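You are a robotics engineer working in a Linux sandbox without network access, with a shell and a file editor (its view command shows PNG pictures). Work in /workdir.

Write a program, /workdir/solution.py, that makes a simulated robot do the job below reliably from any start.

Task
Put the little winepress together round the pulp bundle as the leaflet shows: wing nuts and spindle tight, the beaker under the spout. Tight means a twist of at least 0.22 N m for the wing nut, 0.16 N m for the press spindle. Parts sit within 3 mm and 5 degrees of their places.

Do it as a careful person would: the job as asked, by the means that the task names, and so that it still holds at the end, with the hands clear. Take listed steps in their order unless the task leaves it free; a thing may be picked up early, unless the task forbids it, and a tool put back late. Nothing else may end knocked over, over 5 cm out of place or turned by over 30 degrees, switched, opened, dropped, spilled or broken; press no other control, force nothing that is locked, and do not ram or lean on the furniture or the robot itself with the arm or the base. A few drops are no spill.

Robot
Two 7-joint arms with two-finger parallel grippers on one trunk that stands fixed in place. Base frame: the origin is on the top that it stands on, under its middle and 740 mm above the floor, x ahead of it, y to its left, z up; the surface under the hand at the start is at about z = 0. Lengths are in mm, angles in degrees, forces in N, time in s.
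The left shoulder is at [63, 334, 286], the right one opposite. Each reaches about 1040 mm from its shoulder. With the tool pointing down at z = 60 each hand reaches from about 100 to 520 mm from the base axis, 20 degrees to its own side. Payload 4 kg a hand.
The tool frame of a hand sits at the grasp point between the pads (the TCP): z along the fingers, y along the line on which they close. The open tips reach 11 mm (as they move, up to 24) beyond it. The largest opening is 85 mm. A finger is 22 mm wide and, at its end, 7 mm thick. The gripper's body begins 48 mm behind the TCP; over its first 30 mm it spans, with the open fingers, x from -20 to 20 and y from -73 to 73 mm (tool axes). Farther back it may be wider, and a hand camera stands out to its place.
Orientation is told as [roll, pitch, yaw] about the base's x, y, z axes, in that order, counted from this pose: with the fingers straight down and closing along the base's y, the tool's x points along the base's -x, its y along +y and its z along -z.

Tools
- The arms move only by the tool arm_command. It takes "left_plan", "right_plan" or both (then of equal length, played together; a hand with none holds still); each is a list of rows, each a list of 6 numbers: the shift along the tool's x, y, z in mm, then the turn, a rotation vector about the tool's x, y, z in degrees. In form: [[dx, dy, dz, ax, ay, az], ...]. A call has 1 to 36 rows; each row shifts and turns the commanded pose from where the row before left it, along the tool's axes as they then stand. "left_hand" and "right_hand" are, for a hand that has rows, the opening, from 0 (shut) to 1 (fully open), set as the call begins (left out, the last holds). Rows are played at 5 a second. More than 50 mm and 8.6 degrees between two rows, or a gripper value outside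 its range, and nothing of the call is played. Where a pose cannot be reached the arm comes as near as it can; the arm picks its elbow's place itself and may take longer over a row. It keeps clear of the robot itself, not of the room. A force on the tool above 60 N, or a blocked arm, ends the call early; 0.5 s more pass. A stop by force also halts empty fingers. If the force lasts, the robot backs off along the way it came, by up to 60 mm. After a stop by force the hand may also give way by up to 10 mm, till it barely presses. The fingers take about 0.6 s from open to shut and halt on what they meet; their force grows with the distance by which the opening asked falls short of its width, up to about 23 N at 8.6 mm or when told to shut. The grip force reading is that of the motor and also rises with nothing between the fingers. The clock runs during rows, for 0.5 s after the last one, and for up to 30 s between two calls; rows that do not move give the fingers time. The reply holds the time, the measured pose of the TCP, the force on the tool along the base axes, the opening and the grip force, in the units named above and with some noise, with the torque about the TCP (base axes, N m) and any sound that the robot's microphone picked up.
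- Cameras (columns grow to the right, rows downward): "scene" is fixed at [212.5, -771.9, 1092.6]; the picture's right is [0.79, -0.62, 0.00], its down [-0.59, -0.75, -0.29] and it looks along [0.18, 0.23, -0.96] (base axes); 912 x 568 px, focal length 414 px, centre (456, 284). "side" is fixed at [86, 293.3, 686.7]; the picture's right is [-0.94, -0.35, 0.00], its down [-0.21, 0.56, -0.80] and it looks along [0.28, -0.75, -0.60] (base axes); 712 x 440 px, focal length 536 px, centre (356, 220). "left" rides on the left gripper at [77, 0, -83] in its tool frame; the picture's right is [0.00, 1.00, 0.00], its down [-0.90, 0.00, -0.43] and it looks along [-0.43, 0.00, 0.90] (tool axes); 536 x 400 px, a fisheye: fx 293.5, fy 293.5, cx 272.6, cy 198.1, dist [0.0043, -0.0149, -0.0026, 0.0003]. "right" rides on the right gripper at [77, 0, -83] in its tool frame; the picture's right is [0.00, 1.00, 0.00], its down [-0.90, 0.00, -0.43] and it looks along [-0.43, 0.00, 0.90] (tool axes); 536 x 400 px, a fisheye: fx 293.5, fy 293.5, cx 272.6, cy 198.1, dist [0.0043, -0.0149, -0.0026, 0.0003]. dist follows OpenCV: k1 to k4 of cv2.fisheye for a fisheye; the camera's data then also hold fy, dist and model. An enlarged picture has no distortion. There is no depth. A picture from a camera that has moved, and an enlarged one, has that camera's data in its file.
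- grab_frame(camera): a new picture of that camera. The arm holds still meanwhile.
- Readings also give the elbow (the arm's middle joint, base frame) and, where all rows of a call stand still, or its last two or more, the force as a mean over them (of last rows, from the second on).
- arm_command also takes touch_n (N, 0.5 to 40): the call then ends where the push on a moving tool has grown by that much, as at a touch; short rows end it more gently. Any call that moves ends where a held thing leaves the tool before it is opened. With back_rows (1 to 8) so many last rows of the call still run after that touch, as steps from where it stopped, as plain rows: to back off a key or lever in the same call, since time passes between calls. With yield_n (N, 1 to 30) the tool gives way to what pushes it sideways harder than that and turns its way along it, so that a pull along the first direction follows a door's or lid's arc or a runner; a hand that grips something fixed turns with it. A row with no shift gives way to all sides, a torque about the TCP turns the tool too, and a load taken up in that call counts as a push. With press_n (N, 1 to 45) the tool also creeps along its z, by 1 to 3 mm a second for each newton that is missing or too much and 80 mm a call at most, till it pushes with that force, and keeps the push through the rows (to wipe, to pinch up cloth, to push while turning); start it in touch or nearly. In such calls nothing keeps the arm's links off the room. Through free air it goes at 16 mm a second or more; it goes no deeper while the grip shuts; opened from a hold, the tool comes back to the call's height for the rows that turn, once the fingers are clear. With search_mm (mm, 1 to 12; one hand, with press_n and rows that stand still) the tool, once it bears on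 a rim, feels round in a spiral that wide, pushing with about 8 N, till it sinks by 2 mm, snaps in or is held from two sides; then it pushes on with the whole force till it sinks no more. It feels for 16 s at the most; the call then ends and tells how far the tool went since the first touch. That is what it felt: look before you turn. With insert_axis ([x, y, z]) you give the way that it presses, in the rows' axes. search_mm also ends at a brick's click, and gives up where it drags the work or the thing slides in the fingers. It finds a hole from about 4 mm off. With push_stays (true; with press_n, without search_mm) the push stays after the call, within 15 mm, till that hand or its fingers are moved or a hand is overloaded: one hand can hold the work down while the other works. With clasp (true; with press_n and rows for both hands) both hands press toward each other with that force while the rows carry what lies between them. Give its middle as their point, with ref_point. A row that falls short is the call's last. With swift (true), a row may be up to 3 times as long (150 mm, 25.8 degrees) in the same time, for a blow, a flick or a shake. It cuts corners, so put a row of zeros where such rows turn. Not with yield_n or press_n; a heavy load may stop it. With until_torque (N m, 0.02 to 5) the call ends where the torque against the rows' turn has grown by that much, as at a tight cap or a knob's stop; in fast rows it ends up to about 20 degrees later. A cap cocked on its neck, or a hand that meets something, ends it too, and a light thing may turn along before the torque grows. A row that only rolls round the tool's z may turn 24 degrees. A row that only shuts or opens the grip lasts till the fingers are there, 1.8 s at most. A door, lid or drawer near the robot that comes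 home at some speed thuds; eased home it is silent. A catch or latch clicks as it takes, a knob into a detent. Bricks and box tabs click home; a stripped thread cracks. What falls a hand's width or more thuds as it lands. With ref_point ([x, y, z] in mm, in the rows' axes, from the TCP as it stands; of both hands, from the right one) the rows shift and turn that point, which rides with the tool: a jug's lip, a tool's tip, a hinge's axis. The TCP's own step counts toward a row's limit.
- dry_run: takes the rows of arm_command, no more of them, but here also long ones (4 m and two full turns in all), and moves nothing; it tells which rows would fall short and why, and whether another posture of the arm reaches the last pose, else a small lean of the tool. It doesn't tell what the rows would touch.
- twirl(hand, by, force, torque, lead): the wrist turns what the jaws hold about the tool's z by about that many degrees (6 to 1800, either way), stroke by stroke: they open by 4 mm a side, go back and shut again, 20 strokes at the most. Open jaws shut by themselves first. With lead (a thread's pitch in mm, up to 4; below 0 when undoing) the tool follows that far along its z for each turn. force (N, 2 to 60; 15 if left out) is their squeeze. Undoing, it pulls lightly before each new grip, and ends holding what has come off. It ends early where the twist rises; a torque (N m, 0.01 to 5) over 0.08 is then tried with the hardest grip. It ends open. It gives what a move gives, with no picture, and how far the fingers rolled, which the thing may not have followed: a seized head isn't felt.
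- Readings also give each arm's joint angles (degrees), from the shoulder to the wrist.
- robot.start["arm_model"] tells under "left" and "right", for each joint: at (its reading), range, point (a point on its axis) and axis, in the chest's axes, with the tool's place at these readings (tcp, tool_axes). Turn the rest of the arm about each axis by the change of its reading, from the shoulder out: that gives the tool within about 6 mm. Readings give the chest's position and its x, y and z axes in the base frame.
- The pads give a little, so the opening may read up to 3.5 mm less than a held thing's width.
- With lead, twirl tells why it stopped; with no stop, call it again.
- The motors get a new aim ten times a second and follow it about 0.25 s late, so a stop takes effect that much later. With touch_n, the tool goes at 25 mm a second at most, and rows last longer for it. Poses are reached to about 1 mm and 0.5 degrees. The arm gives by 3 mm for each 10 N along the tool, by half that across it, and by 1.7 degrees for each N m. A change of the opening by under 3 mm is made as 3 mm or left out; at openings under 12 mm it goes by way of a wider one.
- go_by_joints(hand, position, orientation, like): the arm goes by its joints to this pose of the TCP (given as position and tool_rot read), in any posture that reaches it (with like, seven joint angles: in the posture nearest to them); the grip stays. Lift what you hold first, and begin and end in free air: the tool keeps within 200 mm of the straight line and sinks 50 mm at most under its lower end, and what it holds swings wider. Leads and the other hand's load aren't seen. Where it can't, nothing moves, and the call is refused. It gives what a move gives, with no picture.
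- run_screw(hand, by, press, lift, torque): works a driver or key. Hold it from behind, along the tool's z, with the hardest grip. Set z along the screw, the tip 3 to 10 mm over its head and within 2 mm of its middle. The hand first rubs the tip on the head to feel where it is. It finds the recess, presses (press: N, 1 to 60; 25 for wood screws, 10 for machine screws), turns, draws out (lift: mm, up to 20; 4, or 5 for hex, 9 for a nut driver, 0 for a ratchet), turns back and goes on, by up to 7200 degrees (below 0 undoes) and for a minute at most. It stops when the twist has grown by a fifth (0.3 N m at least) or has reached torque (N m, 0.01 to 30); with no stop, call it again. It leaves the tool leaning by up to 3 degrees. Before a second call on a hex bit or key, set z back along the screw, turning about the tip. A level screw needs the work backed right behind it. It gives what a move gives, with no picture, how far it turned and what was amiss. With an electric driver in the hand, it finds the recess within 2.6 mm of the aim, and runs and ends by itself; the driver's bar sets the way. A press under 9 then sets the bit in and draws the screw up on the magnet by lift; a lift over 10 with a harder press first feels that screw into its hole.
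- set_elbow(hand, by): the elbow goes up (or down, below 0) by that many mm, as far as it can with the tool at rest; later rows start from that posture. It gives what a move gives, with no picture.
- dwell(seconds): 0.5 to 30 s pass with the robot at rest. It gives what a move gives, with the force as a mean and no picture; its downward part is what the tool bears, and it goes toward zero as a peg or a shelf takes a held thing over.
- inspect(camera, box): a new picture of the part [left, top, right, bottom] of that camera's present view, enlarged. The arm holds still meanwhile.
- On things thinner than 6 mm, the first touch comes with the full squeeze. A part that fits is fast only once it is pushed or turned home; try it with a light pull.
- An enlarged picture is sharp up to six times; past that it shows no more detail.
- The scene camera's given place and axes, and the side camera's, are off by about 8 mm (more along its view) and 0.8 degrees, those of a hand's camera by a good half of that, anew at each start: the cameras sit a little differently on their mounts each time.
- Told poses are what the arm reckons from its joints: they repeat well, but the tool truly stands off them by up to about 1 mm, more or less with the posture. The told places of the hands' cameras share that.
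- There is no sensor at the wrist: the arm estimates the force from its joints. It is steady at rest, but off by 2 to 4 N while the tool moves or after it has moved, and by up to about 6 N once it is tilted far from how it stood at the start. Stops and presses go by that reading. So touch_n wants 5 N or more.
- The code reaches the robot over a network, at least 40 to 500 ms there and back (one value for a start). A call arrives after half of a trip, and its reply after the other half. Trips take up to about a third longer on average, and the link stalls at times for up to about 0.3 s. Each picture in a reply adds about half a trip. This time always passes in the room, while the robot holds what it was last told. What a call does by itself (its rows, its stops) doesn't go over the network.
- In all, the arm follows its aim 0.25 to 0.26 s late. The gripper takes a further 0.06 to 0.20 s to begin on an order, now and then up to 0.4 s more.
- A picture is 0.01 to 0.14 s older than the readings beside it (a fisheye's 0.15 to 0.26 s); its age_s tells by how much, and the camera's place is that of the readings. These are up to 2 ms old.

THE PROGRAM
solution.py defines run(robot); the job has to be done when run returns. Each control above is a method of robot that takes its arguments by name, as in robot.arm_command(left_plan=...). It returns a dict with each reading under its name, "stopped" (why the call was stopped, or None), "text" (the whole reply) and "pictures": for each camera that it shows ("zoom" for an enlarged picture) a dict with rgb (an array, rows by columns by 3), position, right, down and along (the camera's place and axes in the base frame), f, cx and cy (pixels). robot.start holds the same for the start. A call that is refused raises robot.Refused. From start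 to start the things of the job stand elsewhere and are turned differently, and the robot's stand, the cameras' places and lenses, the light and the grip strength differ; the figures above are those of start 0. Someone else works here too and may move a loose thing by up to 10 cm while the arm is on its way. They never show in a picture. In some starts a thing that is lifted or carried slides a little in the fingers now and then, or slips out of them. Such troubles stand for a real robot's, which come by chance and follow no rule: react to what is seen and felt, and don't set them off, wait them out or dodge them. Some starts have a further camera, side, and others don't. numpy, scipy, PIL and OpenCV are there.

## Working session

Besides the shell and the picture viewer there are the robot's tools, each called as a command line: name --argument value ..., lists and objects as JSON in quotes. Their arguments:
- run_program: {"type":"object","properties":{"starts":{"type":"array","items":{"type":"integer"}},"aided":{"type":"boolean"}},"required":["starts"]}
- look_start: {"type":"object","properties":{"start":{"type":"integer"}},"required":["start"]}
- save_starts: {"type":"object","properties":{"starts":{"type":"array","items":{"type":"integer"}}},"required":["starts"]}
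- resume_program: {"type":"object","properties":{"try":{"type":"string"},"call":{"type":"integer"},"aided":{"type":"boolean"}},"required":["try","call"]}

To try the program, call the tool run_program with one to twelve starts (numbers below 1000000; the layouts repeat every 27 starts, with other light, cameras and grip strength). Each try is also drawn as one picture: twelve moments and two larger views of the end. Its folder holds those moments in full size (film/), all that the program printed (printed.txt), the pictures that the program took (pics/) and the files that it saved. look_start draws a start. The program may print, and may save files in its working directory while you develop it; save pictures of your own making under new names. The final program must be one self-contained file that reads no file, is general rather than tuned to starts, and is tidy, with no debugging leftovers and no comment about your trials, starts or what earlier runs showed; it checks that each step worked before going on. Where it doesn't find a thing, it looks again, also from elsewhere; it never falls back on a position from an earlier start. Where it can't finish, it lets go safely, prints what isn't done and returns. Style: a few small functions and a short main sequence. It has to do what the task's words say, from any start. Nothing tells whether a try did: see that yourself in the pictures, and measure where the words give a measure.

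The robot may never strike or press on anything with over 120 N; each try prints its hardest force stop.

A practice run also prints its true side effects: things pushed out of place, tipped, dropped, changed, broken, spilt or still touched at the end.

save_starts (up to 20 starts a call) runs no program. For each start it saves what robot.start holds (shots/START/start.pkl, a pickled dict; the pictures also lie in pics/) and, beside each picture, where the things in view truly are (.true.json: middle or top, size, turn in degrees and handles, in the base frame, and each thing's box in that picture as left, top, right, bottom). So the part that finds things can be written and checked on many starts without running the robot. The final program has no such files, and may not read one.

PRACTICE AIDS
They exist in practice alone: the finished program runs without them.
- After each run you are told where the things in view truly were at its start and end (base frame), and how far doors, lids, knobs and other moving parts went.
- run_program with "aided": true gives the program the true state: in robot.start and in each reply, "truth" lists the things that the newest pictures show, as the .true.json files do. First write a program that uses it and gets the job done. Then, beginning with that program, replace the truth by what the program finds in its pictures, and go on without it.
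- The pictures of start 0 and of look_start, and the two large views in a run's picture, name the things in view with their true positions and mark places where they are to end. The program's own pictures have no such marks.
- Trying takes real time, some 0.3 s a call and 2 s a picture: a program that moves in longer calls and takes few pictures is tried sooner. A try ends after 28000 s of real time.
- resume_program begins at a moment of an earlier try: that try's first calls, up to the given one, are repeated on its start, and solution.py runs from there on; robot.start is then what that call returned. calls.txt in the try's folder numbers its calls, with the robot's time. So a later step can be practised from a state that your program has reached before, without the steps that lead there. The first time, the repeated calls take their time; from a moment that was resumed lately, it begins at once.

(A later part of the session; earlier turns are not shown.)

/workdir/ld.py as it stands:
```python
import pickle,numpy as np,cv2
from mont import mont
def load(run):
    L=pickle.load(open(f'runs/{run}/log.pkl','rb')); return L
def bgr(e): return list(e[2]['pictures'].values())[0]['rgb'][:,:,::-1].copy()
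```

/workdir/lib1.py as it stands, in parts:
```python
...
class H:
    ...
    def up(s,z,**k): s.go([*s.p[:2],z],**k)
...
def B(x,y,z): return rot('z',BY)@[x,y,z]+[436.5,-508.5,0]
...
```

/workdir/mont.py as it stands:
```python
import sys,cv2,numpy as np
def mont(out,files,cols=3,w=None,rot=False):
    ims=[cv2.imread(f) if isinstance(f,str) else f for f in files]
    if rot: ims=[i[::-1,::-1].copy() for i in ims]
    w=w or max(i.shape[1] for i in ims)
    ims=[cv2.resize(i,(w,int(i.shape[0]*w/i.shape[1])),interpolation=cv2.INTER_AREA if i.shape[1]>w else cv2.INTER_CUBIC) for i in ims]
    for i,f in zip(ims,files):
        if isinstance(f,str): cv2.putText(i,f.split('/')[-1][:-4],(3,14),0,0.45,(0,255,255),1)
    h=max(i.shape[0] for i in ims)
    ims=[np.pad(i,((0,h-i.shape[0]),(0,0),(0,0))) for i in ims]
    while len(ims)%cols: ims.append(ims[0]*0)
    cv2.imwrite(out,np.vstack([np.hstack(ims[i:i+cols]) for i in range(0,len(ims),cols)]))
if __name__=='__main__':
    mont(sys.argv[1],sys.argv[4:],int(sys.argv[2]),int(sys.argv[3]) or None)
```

View /workdir/my/m1.png

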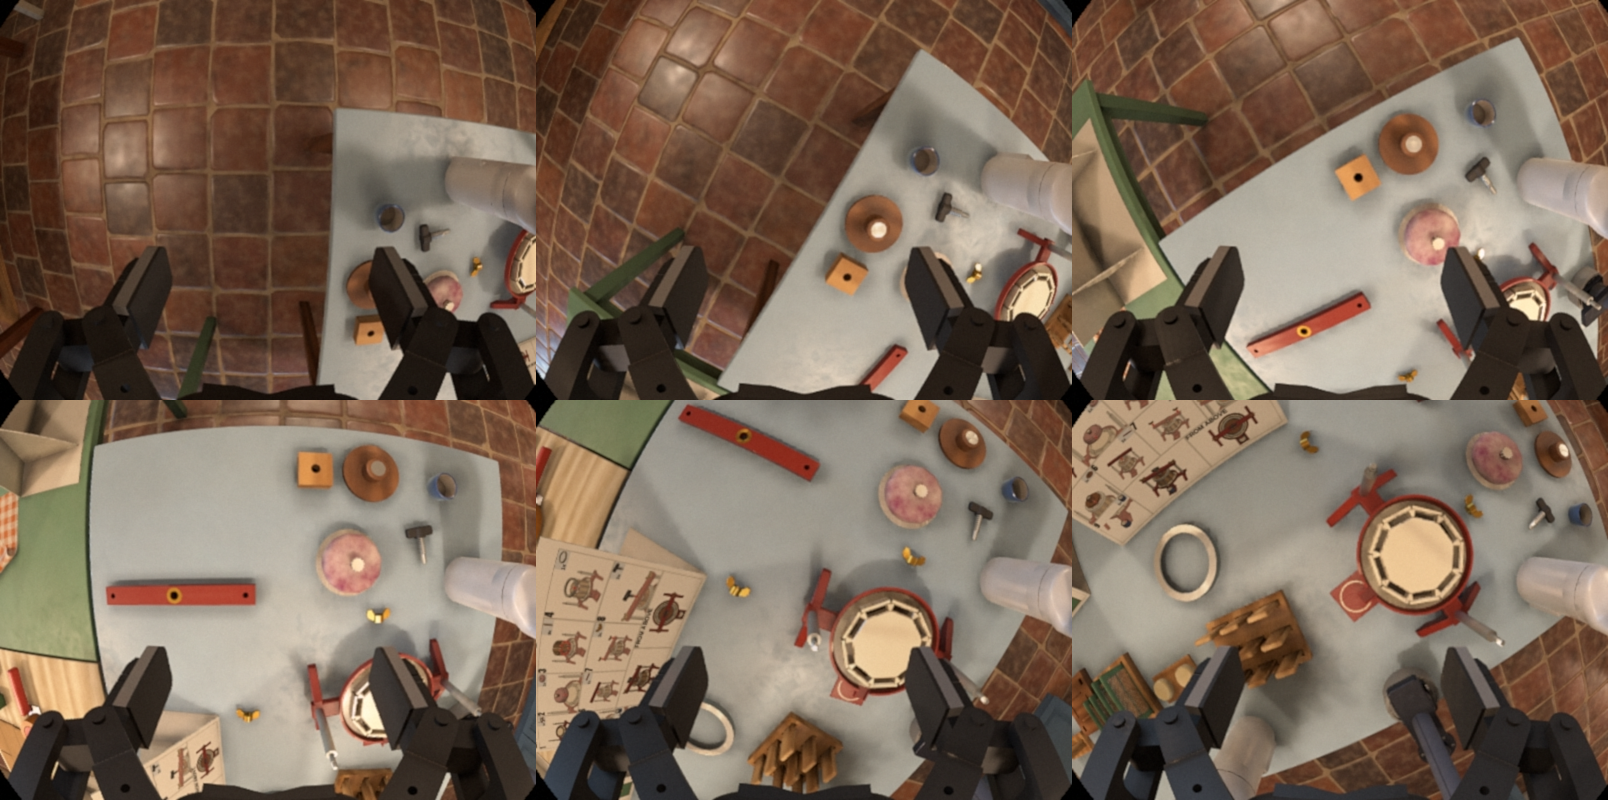

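```bash
cd /workdir && python3 -c "
import pickle;p=pickle.load(open('my/p2.pkl','rb'));print({k:round(float(v),2) for k,v in p.items()})"
cat > src/10_geometry.py <<'EOF'
"""Put the little winepress together with the right arm, guided by its hand camera.

Parts are found by matching their edges to pictures. Poses are 4 x 4 matrices; lengths are
in mm and angles in degrees. A part's origin is the middle of its underside.
"""
from itertools import product

import cv2
import numpy as np
from scipy.optimize import least_squares
from scipy.spatial import ConvexHull
from scipy.spatial.transform import Rotation

norm = np.linalg.norm
inv = np.linalg.inv


class Failed(Exception):
    """A step did not work; the message says what went wrong."""


# ---------------------------------------------------------------- geometry

def pose(x=0, y=0, z=0, yaw=0, pitch=0, roll=0):
    T = np.eye(4)
    T[:3, :3] = Rotation.from_euler('xyz', [roll, pitch, yaw], degrees=True).as_matrix()
    T[:3, 3] = x, y, z
    return T


def step(rows):
    """The poses that rows of a shift and a rotation vector stand for."""
    rows = np.asarray(rows, float)
    T = np.zeros(rows.shape[:-1] + (4, 4))
    turns = Rotation.from_rotvec(np.radians(rows[..., 3:]).reshape(-1, 3)).as_matrix()
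    T[..., :3, :3] = turns.reshape(rows.shape[:-1] + (3, 3))
    T[..., :3, 3], T[..., 3, 3] = rows[..., :3], 1
    return T


def gap(A, B):
    """The shift and the rotation vector that lead from A to B, in the axes of A."""
    D = inv(A) @ B
    turn = Rotation.from_matrix(D[..., :3, :3]).as_rotvec()
    return np.concatenate([D[..., :3, 3], np.degrees(turn)], -1)


def placed(T, points):
    return points @ np.swapaxes(T[..., :3, :3], -1, -2) + T[..., None, :3, 3]


def raised(T, by):
    return pose(z=by) @ T


def bearing(v):
    return np.degrees(np.arctan2(v[..., 1], v[..., 0]))


def tilt(T):
    return np.degrees(np.arccos(np.clip(T[..., 2, 2], -1, 1)))


def level(T):
    """T, stood upright."""
    return pose(*T[:3, 3], bearing(T[:3, 0]))


DOWN = pose(pitch=180)
EOF
cat > src/20_shapes.py <<'EOF'


# ---------------------------------------------------------------- shapes

def circle(r, z, x=0, y=0, start=0, end=360, corners=48):
    a = np.radians(np.linspace(start, end, corners + 1))
    return np.column_stack([x + r * np.cos(a), y + r * np.sin(a), np.full_like(a, z)])


def rod(r, z0, z1, x=0, y=0):
    return np.vstack([circle(r, z, x, y, corners=20) for z in (z0, z1)])


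def box(xs, ys, zs):
    return np.array(list(product(xs, ys, zs)), float)


def wall(r0, r1, z0, z1):
    """A ring, as convex pieces."""
    return [np.vstack([circle(r, z, 0, 0, a, a + 30, 2) for r in (r0, r1) for z in (z0, z1)])
            for a in range(0, 360, 30)]


def creases(solid):
    """The sharp edges of a convex solid."""
    hull = ConvexHull(solid)
    normals = hull.equations[:, :3]
    return [solid[np.delete(hull.simplices[i], k)]
            for i, near in enumerate(hull.neighbors) for k, j in enumerate(near)
            if j > i and normals[i] @ normals[j] < 0.9]


def dots(lines, spacing):
    """Points spread along lines, and the lines' directions there."""
    points, ways = [np.zeros((0, 3))], [np.zeros((0, 3))]
    for line in map(np.asarray, lines):
        pieces = np.diff(line, axis=0)
        lengths = norm(pieces, axis=1)
        ends = np.cumsum(lengths)
        count = max(1, round(ends[-1] / spacing))
        along = (np.arange(count) + 0.5) / count * ends[-1]
        i = np.searchsorted(ends, along)
        ways.append(pieces[i] / lengths[i, None])
        points.append(line[i + 1] - ways[-1] * (ends[i] - along)[:, None])
    return np.vstack(points), np.vstack(ways)


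class Shape:
    """Convex solids for bulk, lines for edges, and upright rods (r, z0, z1, x, y) for outlines."""

    def __init__(self, solids, lines=(), rods=(), spacing=3):
        self.solids, self.rods, self.spacing = solids, rods, spacing
        self.edges = dots(lines, spacing)
        self.corners = np.vstack(solids)
        self.skin = np.vstack([self.corners] + [dots(creases(s), 12)[0] for s in solids])
        self.skin = self.skin[np.unique(np.round(self.skin / 4), axis=0, return_index=True)[1]]
        faces = [np.unique(ConvexHull(s).equations.round(3), axis=0) for s in solids]
        self.faces = np.array([np.resize(f, (max(map(len, faces)), 4)) for f in faces])

    def outline(self, eye):
        """Edge points and their directions, with the flanks of the rods as seen from eye."""
        flanks = []
        for r, z0, z1, x, y in self.rods:
            way = eye[:2] - (x, y)
            half = np.degrees(np.arccos(min(1, r / norm(way))))
            ends = circle(r, z0, x, y, bearing(way) - half, bearing(way) + half, 1)
            flanks += [np.array([end, end + (0, 0, z1 - z0)]) for end in ends]
        return [np.vstack(pair) for pair in zip(self.edges, dots(flanks, self.spacing))]

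    def hides(self, points, eye, grown):
        """Which points are behind this shape as seen from eye, if it is grown by so much."""
        normals, offsets = self.faces[..., :3], self.faces[..., 3] - grown
        a, b = np.tensordot(points, normals, (1, 2)) + offsets, normals @ eye + offsets
        t = a / (a - b + 1e-9)
        enter, leave = np.where(a > 0, t, 0).max(2), np.where(b > 0, t, 1).min(2)
        return ((enter < leave) & ~((a > 0) & (b > 0)).any(2)).any(1)


def finger_reach(width):
    """How far the fingertips stand out beyond the TCP."""
    return 24.3 - 57 * (1 - np.cos(np.arcsin(width / 114 - 0.099)))


def gripper(width):
    tip, y = finger_reach(width), width / 2
    solids = [box((-20, 20), (-45, 45), (-106, -50)), box((-56, 0), (-19, 19), (-127, -83)),
              box((0, 78), (-45, 45), (-180, -140)), *(rod(46, z - 51, z) for z in (-104, -155, -206, -257)),
              np.vstack([box((89, 101), (-15, 15), (-90, -122)), box((30, 80), (-15, 15), (-104, -122))])]
    for s in (-1, 1):
        solids += [np.vstack([box((-11, 11), (s * y, s * (y + 7)), (tip,)),
                              box((-11, 11), (s * y, s * (y + 14)), (tip - 14, tip - 38))]),
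                   np.vstack([box((-17, 17), (s * y, s * (y + 26)), (tip - 40,)),
                              box((-19, 19), (s * 5, s * (64 + width / 9)), (-60, -90))])]
    return Shape(solids)


def press_shape():
    solids = [rod(91.8, 50, 70), rod(72, 70, 76), box((-34, 34), (-147, -70), (0, 4)),
              box((-30, 30), (-88, -70), (4, 50)), box((-11, 11), (-111, -88), (53, 66)),
              box((-139, 139), (-17, 17), (18, 46))]
    lines = [circle(r, 70.8, start=-80, end=260) for r in (87.7, 91.8)]
    lines += [circle(r, 4, 0, -116, 170, 370) for r in (24.5, 27.8)]
    lines += [[(-34, -105, 4), (-34, -147, 4), (34, -147, 4), (34, -105, 4)]]
    for slot, (y, z, half) in product(SLOTS, ((-4.8, 18.5, 16), (4.7, 18.5, 16), (11, 21, 23))):
        lines.append(placed(slot, box((-half, half), (y,), (z,))))
    rods = []
    for x in (-125, 125):
        solids += [rod(8, 46, 172, x), rod(4, 172, 202, x), box((x - 12, x + 12), (-95, 95), (0, 34))]
        lines += [circle(8, 172, x), circle(3.3, 202, x)]
        rods += [(8, 80, 170, x, 0), (4, 176, 200, x, 0)]
    return Shape(solids, lines, rods, 6)


def stave_shape():
    solid = np.vstack([box((-17, 17), (-3, 3), (2.5, 91.5)), box((-15.5, 15.5), (-4.5, 4.5), (2.5, 91.5)),
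                       box((-14.5, 14.5), (-2.5, 2.5), (0, 94))])
    return Shape([solid], creases(solid), spacing=2.5)


def beam_shape():
    solid = box((-141, 141), (-17, 17), (0, 18))
    holes = [circle(r, 18, x) for r, x in ((6, 0), (14.5, 0), (4.5, -125), (4.5, 125))]
    return Shape([solid], creases(solid) + holes)


def nut_shape():
    corners = (9, 3), (19, 5.5), (23, 14.5), (21, 22.5), (14.3, 22.7), (9, 13)
    wings = [np.array([(s * x, y, z) for x, z in corners for y in (-2, 2)]) for s in (-1, 1)]
    rims = [circle(r, z) for r in (4.3, 9.4) for z in (0, 12.6)]
    return Shape([rod(9.4, 0, 12.6), *wings], rims + creases(wings[0]) + creases(wings[1]),
                 [(9.4, 1, 12, 0, 0)], 1.2)


def spindle_shape():
    bar = np.vstack([box((-26, 26), (-5.5, 5.5), (58.5, 70.5)), box((-23.5, 23.5), (-8, 8), (58.5, 70.5)),
                     box((-23.5, 23.5), (-5.5, 5.5), (56, 73))])
    rods = [(4.5, 2, 20, 0, 0), (5.6, 23, 50, 0, 0), (11, 51, 73, 0, 0)]
    return Shape([bar] + [rod(*r) for r in rods], creases(bar) + [circle(11, 51), circle(3, 0)], rods, 1.5)


SLOTS = [pose(yaw=40 * k - 160) @ pose(0, 59.5, 58) for k in range(9)]
PRESS, STAVE, BEAM, NUT, SPINDLE = press_shape(), stave_shape(), beam_shape(), nut_shape(), spindle_shape()
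BUNDLE = Shape([np.vstack([rod(50, 10, 24), rod(38, 0, 35)]), rod(10.5, 35, 55)],
               [circle(10.5, 55), circle(50, 19)], [(10.5, 46, 54, 0, 0)], 2)
HOOP = Shape(wall(56.2, 70.5, 16, 19) + wall(68, 70.5, 0, 16),
             [circle(56.2, 19), circle(70.5, 19), circle(70.5, 0)], spacing=4)
FOLLOWER = Shape([rod(52.5, 0, 13), rod(20, 13, 42)],
                 [circle(52.5, 0), circle(52.5, 13), circle(18, 44.5), circle(13, 45)], [(20, 15, 40, 0, 0)])
BEAKER = Shape(wall(21.5, 24, 0, 38), [circle(24, 0), circle(24, 38), circle(21.5, 38)], [(24, 2, 36, 0, 0)], 2)
EOF
cat > src/40_motion.py <<'EOF'


# ---------------------------------------------------------------- the arm

SHOULDER = np.array([60, -330, 286])
UPPER_ARM, FOREARM, HAND = 421, 314, 310
MAP_CORNER, MAP_CELL, MAP_SIZE = np.array([-200, -1200]), 2, (900, 600)


def joints(T):
    """The joint angles (7 x ...) at which the arm reaches tool poses T with its elbow up."""
    def turn(a, b, axis):
        return np.arctan2((np.cross(a, b) * axis).sum(-1), (a * b).sum(-1))

    way = T[..., :3, 2]
    wrist = T[..., :3, 3] - HAND * way - SHOULDER
    span = norm(wrist, axis=-1)
    swing = np.arctan2(wrist[..., 1], wrist[..., 0])
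    elbow = np.arccos(np.clip((span ** 2 - UPPER_ARM ** 2 - FOREARM ** 2) / (2 * UPPER_ARM * FOREARM), -1, 1))
    lift = np.arccos(wrist[..., 2] / span) - np.arctan2(FOREARM * np.sin(elbow), UPPER_ARM + FOREARM * np.cos(elbow))
    out = np.sin(lift + elbow)
    forearm = np.stack([out * np.cos(swing), out * np.sin(swing), np.cos(lift + elbow)], -1)
    across = np.stack([-np.sin(swing), np.cos(swing), 0 * swing], -1)
    hinge = np.cross(forearm, way)
    bend = np.arctan2(norm(hinge, axis=-1), (forearm * way).sum(-1))
    return np.degrees([swing, lift, 0 * swing, elbow, turn(across, hinge, -forearm), bend,
                       turn(hinge, -T[..., :3, 1], -way)])


def strain(T):
    """How awkward tool poses are for the arm: infinite out of reach, 0 in easy reach."""
    swing, _, _, elbow, twist, bend, spin = joints(T)
    slack = np.array([(143.5 - elbow) / 10, (elbow - 10) / 25, (113 - bend) / 15, (bend - 12) / 15,
                      (150 - abs(twist)) / 50, (165 - abs(spin)) / 50, (150 - abs(swing)) / 30])
    return np.where(slack.min(0) > 0, (np.clip(1 - slack, 0, 1) ** 2).sum(0), np.inf)


def line(A, B, mm=45, degrees=8):
    """Poses after A on the straight way to B."""
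    d = gap(A, B)
    count = int(max(norm(d[:3]) / mm, norm(d[3:]) / degrees)) + 1
    return A @ step(np.outer(np.arange(1, count + 1) / count, d))


def to_polar(T):
    """A tool pose as radius and bearing from the shoulder, height, lean about x and y, and yaw."""
    offset, axis = T[:3, 3] - SHOULDER, np.cross([0, 0, -1], T[:3, 2])
    lean = axis / (norm(axis) + 1e-9) * (180 - tilt(T))
    yaw = bearing((inv(step([0, 0, 0, *lean])) @ T @ DOWN)[:3, 0])
    return np.array([norm(offset[:2]), bearing(offset), T[2, 3], lean[0], lean[1], yaw])


def from_polar(p):
    r, swing, z, lean_x, lean_y, yaw = np.transpose(p)
    x, y, o = SHOULDER[0] + r * np.cos(np.radians(swing)), SHOULDER[1] + r * np.sin(np.radians(swing)), 0 * r
    return step(np.stack([x, y, z, lean_x, lean_y, o], -1)) @ step(np.stack([o, o, o, o, o, yaw], -1)) @ DOWN


def overhead(p, height, lean):
    """Polar pose p lifted to height, with that share of its lean, and drawn into easy reach."""
    p = np.array([p[0], p[1], max(p[2], height), p[3] * lean, p[4] * lean, p[5]])
    radii = p[0] + np.array(sorted(range(-250, 251, 10), key=abs))
    elbows = joints(from_polar([[r, *p[1:]] for r in radii]))[3]
    p[0] = radii[np.argmax((elbows > 22) & (elbows < 141) & (radii > 130))]
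    return p


def routes(A, B):
    """Ways from A to B: up, round the shoulder and down again."""
    a, b = to_polar(A), to_polar(B)
    for height, lean, wrap in product((0, 160, 230, 290, 350, 400), (1, 0), (0, 360, -360)):
        end = b + [0, 0, 0, 0, 0, wrap]
        if abs(end[5] - a[5]) > 400:
            continue
        corners, path = [a, overhead(a, height, lean), overhead(end, height, lean), end], [A[None]]
        for p, q in zip(corners, corners[1:]):
            fine = from_polar(np.linspace(p, q, 9))
            d = gap(fine[:-1], fine[1:])
            count = int(np.ceil(8 * max(norm(d[:, :3], axis=1).max() / 45, norm(d[:, 3:], axis=1).max() / 8.2) - 0.01))
            path += [from_polar(np.linspace(p, q, count + 1))] * (count > 0)
        yield np.concatenate(path)


class Room:
    """How high things stand on the table, as a map with a close margin and one with a wide one."""

    def __init__(self, things):
        heights = np.zeros(MAP_SIZE, np.float32)
        solids = [placed(X, solid) for shape, X in things for solid in shape.solids]
        for solid in sorted(solids, key=lambda s: s[:, 2].max()):
            cells = np.round((solid[:, :2] - MAP_CORNER) / MAP_CELL).astype(np.int32)
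            cv2.fillConvexPoly(heights, cv2.convexHull(cells), float(solid[:, 2].max()))
        self.close, self.wide = (cv2.dilate(heights, cv2.getStructuringElement(cv2.MORPH_ELLIPSE, (n, n))) + above
                                 for n, above in ((3, 1), (17, 14)))

    def hits(self, T, points, wide=False):
        """Whether the points, carried to each of the poses T, would touch anything."""
        at = placed(T, points)
        cells = np.round((at[..., :2] - MAP_CORNER) / MAP_CELL).astype(int)
        cells = np.clip(cells, 0, np.array(MAP_SIZE[::-1]) - 1)
        return (at[..., 2] < (self.wide if wide else self.close)[cells[..., 1], cells[..., 0]]).any(-1)

    def cost(self, path, points):
        """The length of a path, with more for close passes; infinite if it is barred."""
        if np.isinf(strain(path[2:])).any() or (abs(np.diff(joints(path[2:])[[4, 6]])) > 60).any():
            return np.inf
        fine = (path[:-1, None] @ step(gap(path[:-1], path[1:])[:, None] * [[0], [1 / 3], [2 / 3]])).reshape(-1, 4, 4)
        clear_of_ends = np.minimum(*(norm(gap(end, fine), axis=1) for end in path[[0, -1]]))
        if self.hits(fine[clear_of_ends > 12], points).any():
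            return np.inf
        return len(path) + 3 * self.hits(fine[clear_of_ends > 40], points, wide=True).sum()


class Hand:
    """The right hand: where it is, where it was sent, and its moves."""

    def __init__(self, robot):
        self.robot = robot
        self.read(robot.start)
        self.aim = self.at

    def read(self, reply):
        roll, pitch, yaw = reply['right_tool_rot']
        self.at = pose(*reply['right_position'], yaw, pitch, roll) @ DOWN
        self.width, self.twist = reply['right_grip_width'], reply['right_torque'][2]
        self.reply = reply  #dev
        return reply['stopped']

    def rows(self, path):
        return gap(np.concatenate([[self.aim], path[:-1]]), np.array(path)).tolist()

    def play(self, path, width=None, **options):
        """Run through the poses of path. Returns why the move was stopped, or None."""
        if width is not None:
            options['right_hand'] = width / 85
        for first in range(0, len(path), 36):
            start, part = self.aim, path[first:first + 36]
            stopped = self.read(self.robot.arm_command(right_plan=self.rows(part), **options))
            self.aim = part[-1]
            trace(self, len(part), options)  #dev
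            if stopped and 'measured one' not in stopped:
                fine = np.concatenate([line(A, B, 0.2, 0.2) for A, B in zip([start, *part], part)])
                self.aim = fine[norm(gap(self.at, fine), axis=1).argmin()]
            if 'measured one' in (stopped or '') or norm(gap(self.aim, self.at)) > 4:
                self.aim = self.at
            if stopped:
                return stopped
        return None

    def move(self, goal, mm=45, **options):
        return self.play(line(self.aim, goal, mm), **options)

    def grip(self, width):
        self.play([self.aim], width)
        return self.width

    def can_follow(self, path):
        every = len(path) // 36 + 1
        reply = self.robot.dry_run(right_plan=self.rows(path[::-1][::every][::-1]))
        if 'fall short' in reply['text']: log('  dry run:', reply['text'][:300])  #dev
        return 'fall short' not in reply['text']

    def go_by_joints(self, goal):
        """Go to goal, in free air, and end with the elbow up."""
        turn = Rotation.from_matrix((goal @ DOWN)[:3, :3]).as_euler('xyz', degrees=True)
        stopped = self.read(self.robot.go_by_joints(
            hand='right', position=goal[:3, 3].tolist(), orientation=turn.tolist(), like=joints(goal).tolist()))
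        self.aim = self.at if stopped else goal
        trace(self, 0, 'joints')  #dev
EOF
cat > src/dev.py <<'EOF'
import pickle, time, os  #dev
np.set_printoptions(precision=1, suppress=True, linewidth=220)  #dev
_LOG = [None]; _KEEP = []  #dev
def log(*a):  #dev
    if _LOG[0] is None: _LOG[0] = open('log.txt', 'w')  #dev
    print(*a, file=_LOG[0], flush=True)  #dev
def show(X): return np.round([*X[:3, 3], *Rotation.from_matrix(X[:3, :3]).as_euler('xyz', degrees=True)], 1)  #dev
def trace(h, n, o):  #dev
    l = h.reply; extra = [x for x in l['text'].split('\n') if not x.startswith(('time', 'left_', 'right_', 'chest', 'right joints', 'left joints'))]  #dev
    log('   t', l['time'], n, o or '', show(h.at @ DOWN), 'err', gap(h.aim, h.at), 'F', l['right_force'], 'Tz', l['right_torque'][2], 'w', l['right_grip_width'], 'J', [round(j) for j in l['right_joint angles']], ' | '.join(extra)[:160])  #dev
EOF
cat > tj.py <<'EOF'
exec(open('src/10_geometry.py').read()+open('src/20_shapes.py').read()+open('src/40_motion.py').read()+open('src/dev.py').read())
for p,r,J in [([239,-511.7,26.5],[0,-30,30.8],[-76,40,6,142,-74,33,6]),([426,-630,229],[0,60,170],[-72,22,-4,136,-108,49,157]),([289.4,-224.8,291.6],[0,0,82],[19,-6,-5,115,0,71,-122]),([556,-823,25],[0,0,10.6],[-37,72,33,36,-32,77,-114])]:
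    print(joints(pose(*p,r[2],r[1],r[0])@DOWN),J)
import time
t=time.time(); g=gripper(30); print(len(g.skin),time.time()-t)
room=Room([(PRESS,pose(436,-508,0,-87))]); print(time.time()-t)
A=pose(239,-511,100,30.8,-30)@DOWN; B=pose(426,-630,260,170,60)@DOWN
for p in routes(A,B): print(len(p),room.cost(p,g.skin),end='; ')
print(time.time()-t)
EOF
python3 tj.py
```

```text
{'D0': -0.77, 'D1': 1.84, 'D2': -2.0, 'D3': -0.13, 'D4': -0.13, 'D5': 0.04, 'x': 436.54, 'y': -508.59, 'zr': 70.78, 'r2': 91.77, 'yaw': -87.43, 'ao': 70.58, 'zo': 79.45, 'ai': 54.84, 'zi': 77.15, 'am': 64.1, 'r1': 87.67, 'ry': -116.06, 'rr1': 24.48, 'rr2': 27.9, 'zp': 4.76, 'pw': 33.84, 'pe': -147.16, 'px': 124.92, 'pr': 7.86, 'zs': 173.15, 'sr': 3.86, 'zt': 203.05, 'rf': 87.0, 'zf': 60.0}
[-80.   39.9  -0.  141.  -70.7  29.7   1.7] [-76, 40, 6, 142, -74, 33, 6]
[ -68.1   22.1   -0.   136.5 -108.2   50.8  156.3] [-72, 22, -4, 136, -108, 49, 157]
[  24.6   -6.     0.   115.2   -0.    70.8 -122.6] [19, -6, -5, 115, 0, 71, -122]
[ -44.8   71.    -0.    35.4   -0.    73.7 -124.6] [-37, 72, 33, 36, -32, 77, -114]
660 0.014597415924072266
0.028729915618896484
21 21; 29 inf; 33 33; 43 inf; 24 24; 32 inf; 33 33; 43 inf; 25 25; 33 inf; 33 33; 43 inf; 29 29; 37 inf; 34 34; 44 inf; 31 31; 39 inf; 35 35; 45 inf; 34 34; 42 inf; 36 36; 46 inf; 0.12222146987915039
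```

```bash
cd /workdir && sed -i 's/circle(r, 70.8, start=-80, end=260)/circle(r, 70, start=-80, end=260)/; s/((-4.8, 18.5, 16), (4.7, 18.5, 16), (11, 21, 23))/((-4.7, 18.3, 16), (4.6, 18.3, 16), (11.1, 20.6, 23))/' src/20_shapes.py
cat > src/30_vision.py <<'EOF'


# ---------------------------------------------------------------- pictures

def camera_pose(picture):
    T = np.eye(4)
    T[:3] = np.column_stack([picture[key] for key in ('right', 'down', 'along', 'position')])
    return T


def to_pixels(lens, points):
    """Where points given in the camera's axes show in its picture."""
    xy, depth = points[..., :2], points[..., 2:]
    if lens.get('model') == 'fisheye':
        r = np.hypot(xy[..., :1], xy[..., 1:]) + 1e-9
        angle = np.minimum(np.arctan2(r, depth), 1.3)
        xy = xy / r * angle * np.polyval([*lens['dist'][::-1], 1], angle ** 2)
    else:
        xy = xy / np.maximum(depth, 1)
    return xy * (lens['f'], lens.get('fy', lens['f'])) + (lens['cx'], lens['cy'])


def sample(image, pixels):
    flat = pixels.reshape(-1, pixels.shape[-2], 2).astype(np.float32)
    values = cv2.remap(image, flat, None, cv2.INTER_LINEAR, borderMode=cv2.BORDER_REPLICATE)
    return values.reshape(pixels.shape[:-1] + image.shape[2:])


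def blurred(image, sigma):
    return cv2.GaussianBlur(image, (0, 0), sigma)


def edge_field(image):
    """For each pixel the doubled direction across its edge: a vector of length 1 on a clear one."""
    gx, gy = (cv2.Sobel(blurred(image, 0.7), -1, *d) for d in ((1, 0), (0, 1)))
    energy = (gx ** 2 + gy ** 2).sum(2)
    scale = cv2.dilate(energy, np.ones((3, 3))) + 0.02 + 4 * np.median(energy)
    return np.dstack([(gx ** 2 - gy ** 2).sum(2), (2 * gx * gy).sum(2)]) / scale[..., None]


def doubled(normals):
    x, y = normals.T
    return np.column_stack([x * x - y * y, 2 * x * y])


class View:
    """A picture of the hand camera."""

    mount = np.eye(4)  # the camera on the tool, as told
    error = np.eye(4)  # how it truly stands off that

    def __init__(self, picture, width):
        self.lens, self.told = picture, camera_pose(picture)
        self.tool = self.told @ inv(View.mount)
        self.gripper = gripper(width)
        self.image = np.log(picture['rgb'].astype(np.float32) + 25)
        self.field = edge_field(self.image)

    @property
    def camera(self):
        return self.told @ View.error

    def pixels(self, X, points):
        return to_pixels(self.lens, placed(inv(self.camera) @ X, points))

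    def shows(self, points, things=()):
        """Which points are in the picture, and hidden neither by the gripper nor by things."""
        uv, eye = self.pixels(np.eye(4), points), self.camera[:3, 3]
        free = ((uv > 4) & (uv < np.array(self.image.shape[1::-1]) - 5)).all(1)
        for shape, X, grown in [(self.gripper, self.tool, 1)] + [(*thing, -0.4) for thing in things]:
            free[free] = ~shape.hides(placed(inv(X), points[free]), placed(inv(X), eye[None])[0], grown)
        return free

    def edges(self, shape, X, others):
        """The edge points of a shape at X that show, and the normals of the edges in the picture."""
        points, ways = shape.outline((inv(X) @ self.camera)[:3, 3])
        shown = self.shows(placed(X, points), [(shape, X), *others])
        points, ways = points[shown], ways[shown]
        along = self.pixels(X, points + 0.1 * ways) - self.pixels(X, points)
        return points, along[:, ::-1] * (1, -1) / (norm(along, axis=1, keepdims=True) + 1e-9)

    def offsets(self, uv, normals, reach):
        """How far along their normals the nearest edges lie from uv, and how much each is worth."""
        t = np.arange(-reach - 1.5, reach + 1.6, 0.5)
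        at = uv[:, None] + t[:, None] * normals[:, None]
        profile = sum(sample(self.image, at + s * normals[:, None, ::-1] * (1, -1)) for s in (-1.5, 0, 1.5)) / 3
        slope = norm(profile[:, 4:] - profile[:, :-4], axis=2)
        left, mid, right, t = slope[:, :-2], slope[:, 1:-1], slope[:, 2:], t[3:-3]
        peaks = np.where((mid >= left) & (mid > right), mid, 0)
        best = np.arange(len(uv)), (np.sqrt(peaks) * np.exp(-(t / reach) ** 2)).argmax(1)
        offset = t[best[1]] + 0.25 * ((left - right) / np.minimum(left - 2 * mid + right, -1e-6))[best].clip(-1, 1)
        return offset, peaks[best] ** 2 / (peaks[best] ** 2 + 0.004) / (1 + (3 * offset / reach) ** 2)


def agreement(views, edges, poses, blur=0.7):
    """How well edge points, carried to each of the poses, lie on like edges of the pictures."""
    total = sum((sample(blurred(view.field, blur), view.pixels(poses, points)) * doubled(normals)).sum((-1, -2))
                for view, (points, normals) in zip(views, edges) if len(points))
    return total / max(30, sum(len(points) for points, _ in edges)) + np.zeros(poses.shape[:-2])


def refine(shape, views, others, place, d, spread):
    """Gauss-Newton steps that draw the edges of a shape at place(d) onto those in the pictures."""
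    for reach in (4, 3, 2, 2):
        matrix, vector = np.diag(spread ** -2.0), -d / spread ** 2
        poses = place(d + np.vstack([np.zeros(6), 0.05 * np.eye(6)]))
        for view in views:
            points, normals = view.edges(shape, poses[0], others)
            if len(points):
                uv = view.pixels(poses, points)
                offset, weight = view.offsets(uv[0], normals, reach)
                slopes = ((uv[1:] - uv[0]) * normals).sum(2) / 0.05
                matrix += slopes * weight @ slopes.T
                vector += slopes * weight @ offset
        d = d + np.linalg.solve(matrix, vector)
    return d


def fit(shape, X, views, spread, others=(), pivot=None):
    """The pose near X where a shape matches the pictures best, and how well it does (0 to 1).

    spread tells how far off X may be, along and about the axes of pivot (or its own).
    """
    pivot, spread = X if pivot is None else pivot, np.maximum(spread, 0.01)
    random = np.random.default_rng(0)

    def place(d):
        return pivot @ step(d) @ inv(pivot) @ X

    best = np.zeros((1, 6))
    for share in (1, 0.45, 0.2, 0.1):
        edges = [view.edges(shape, place(best[0]), others) for view in views]
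        every = sum(len(points) for points, _ in edges) // 200 + 1
        edges = [(points[::every], normals[::every]) for points, normals in edges]
        view, points = max(zip(views, (points for points, _ in edges)), key=lambda pair: len(pair[1]))
        if len(points) < 4:
            return X, 0
        noise = random.normal(size=(1200, 6)) * spread * share
        scatter = view.pixels(place(best[0] + noise[:50]), points).std(0).mean()
        tries = np.vstack([best, np.resize(best, noise.shape) + noise])
        scores = agreement(views, edges, place(tries), np.clip(scatter / 5, 0.8, 5))
        best = tries[np.argsort(-scores * (1 - 0.008 * ((tries / spread) ** 2).sum(1)))[:30]]
    X = place(refine(shape, views, others, place, best[0], spread))
    return X, float(agreement(views, [view.edges(shape, X, others) for view in views], X))


def calibrate(views, fits, press):
    """Find how the camera truly sits from poses of the press fitted in single views."""
    points = [view.edges(PRESS, X, ())[0] for view, X in zip(views, fits)]
    seen = [view.pixels(X, p) for view, X, p in zip(views, fits, points)]
    spread = np.array([5, 5, 5, 0.6, 0.6, 0.6, 10, 10, 0.3, 0.1, 0.1, 5])

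    def misfit(d):
        View.error = step(d[:6])
        errors = [view.pixels(press @ step(d[6:]), p) - uv for view, p, uv in zip(views, points, seen)]
        return np.concatenate([e.ravel() / 8 for e in errors] + [d / spread])

    d = least_squares(misfit, np.zeros(12), diff_step=None, loss='soft_l1').x
    worst = abs(misfit(d)[:-12]).mean() * 8
    return press @ step(d[6:]), worst
EOF
cat > dv.py <<'EOF'
import glob,json
exec(''.join(open(f).read() for f in sorted(glob.glob('src/[1-4]*.py')))+open('src/dev.py').read())
from mont import mont
def pic_of(reply): return list(reply['pictures'].values())[0]
def set_mount(start):
    s=pickle.load(open(f'shots/{start%27}/start.pkl','rb')); r,p,y=s['right_tool_rot']
    View.mount=inv(pose(*s['right_position'],y,p,r)@DOWN)@camera_pose(s['pictures']['right']); View.error=np.eye(4)
def draw(view,items,others=(),txt='',scale=1):
    im=cv2.resize(view.lens['rgb'][:,:,::-1].copy(),None,fx=scale,fy=scale,interpolation=cv2.INTER_CUBIC)
    for shape,X in items:
        for u in view.pixels(X,view.edges(shape,X,others)[0]):
            cv2.circle(im,tuple(int(round(((c+.5)*scale-.5)*16)) for c in u),10,(0,255,0),-1,cv2.LINE_AA,4)
    cv2.putText(im,txt,(3,18),0,0.55,(0,255,255),2)
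    return im
EOF
cat > tv.py <<'EOF'
exec(open('dv.py').read())
from ld import load
L=load('005_start0'); set_mount(0); print(show(View.mount))
V=lambda i: View(pic_of(L[i][2]),85)
X0=pose(440,-504,0,-85)
vs=[V(i) for i in range(16) if L[i][0]=='base']; fits=[]; print([i for i in range(16) if L[i][0]=='base'])
for v in vs:
    t=time.time(); X,q=fit(PRESS,X0,[v],(5,5,4,.6,.6,2)); fits.append(X); print(show(X),round(q,2),round(time.time()-t,2))
t=time.time(); P,e=calibrate(vs,fits,X0); print(show(P),e,gap(np.eye(4),View.error).round(2).tolist(),time.time()-t)
ims=[draw(vs[1],[(PRESS,P)])]
T=(3,3,.5,.3,.3,3)
for name,sh,X,ids,sp in [('fol',FOLLOWER,pose(249,-846),[19],(4,4,.5,.3,.3,0)),('hoop',HOOP,pose(443,-130),[33],(4,4,.5,.3,.3,0)),('bundle',BUNDLE,pose(168,-688,3),[26],(4,4,3,3,3,0)),('beam',BEAM,pose(558,-820,0,12),[24],T),
   ('nut',NUT,pose(256,-500,9.4,-55,0,90),[30],(3,.5,3,2,8,3)),('spin',SPINDLE,pose(450,-727,4.5,-85,0,85),[16,17,18],(3,1,3,3,8,3)),('stave',STAVE,pose(243,-217,5,-98),[31],T)]:
    ws=[V(i) for i in ids]; X,q=fit(sh,X,ws,sp); print(name,show(X),round(q,2)); ims.append(draw(ws[-1],[(sh,X)],txt=name))
mont('my/m1.png',ims,3,536)
EOF
python3 tv.py
```

```text
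[ 76.5   0.2 -83.7 -25.5   0.   89.9]
[0, 1, 3, 4, 6, 7, 8, 10, 12, 14]
[ 434.8 -507.    -1.4   -0.2    0.2  -87.3] 0.64 0.16
[ 433.8 -509.1   -1.4   -0.2   -0.1  -87.3] 0.64 0.11
[ 436.  -510.6   -1.8   -0.1   -0.1  -87.3] 0.64 0.16
[ 438.3 -510.1   -1.5    0.1   -0.1  -87.3] 0.66 0.13
[ 438.6 -508.2   -1.8    0.2   -0.2  -87.4] 0.63 0.14
[ 437.3 -506.4   -1.7    0.1    0.1  -87.4] 0.64 0.11
[ 439.3 -508.8   -0.7    0.2    0.   -87.3] 0.65 0.13
[ 436.6 -510.4   -1.8    0.2   -0.1  -87.2] 0.63 0.13
[ 434.3 -510.2   -0.9   -0.1   -0.1  -87.3] 0.65 0.12
[ 434.8 -508.8   -1.7   -0.2    0.   -87.4] 0.64 0.13
[ 436.5 -508.4    0.7    0.     0.   -87.1] 0.2181357715275042 [-0.75, 1.62, -1.53, -0.14, -0.08, -0.28] 0.4172484874725342
fol [ 247.4 -849.2   -1.5   -0.    -0.2    0. ] 0.59
hoop [ 440.5 -134.1    0.5    0.     0.1    0. ] 0.64
bundle [ 165.6 -690.6    6.3    0.2   -1.7   -0. ] 0.3
beam [ 556.2 -823.1   -0.3   -0.2   -0.    10.9] 0.68
nut [ 255.1 -501.7    9.5   90.    -0.   -58.3] 0.41
spin [ 451.6 -728.7    3.9   87.5    2.9  -83.7] 0.2
stave [ 243.5 -218.     5.1   -0.3   -0.1  -93.1] 0.27
```

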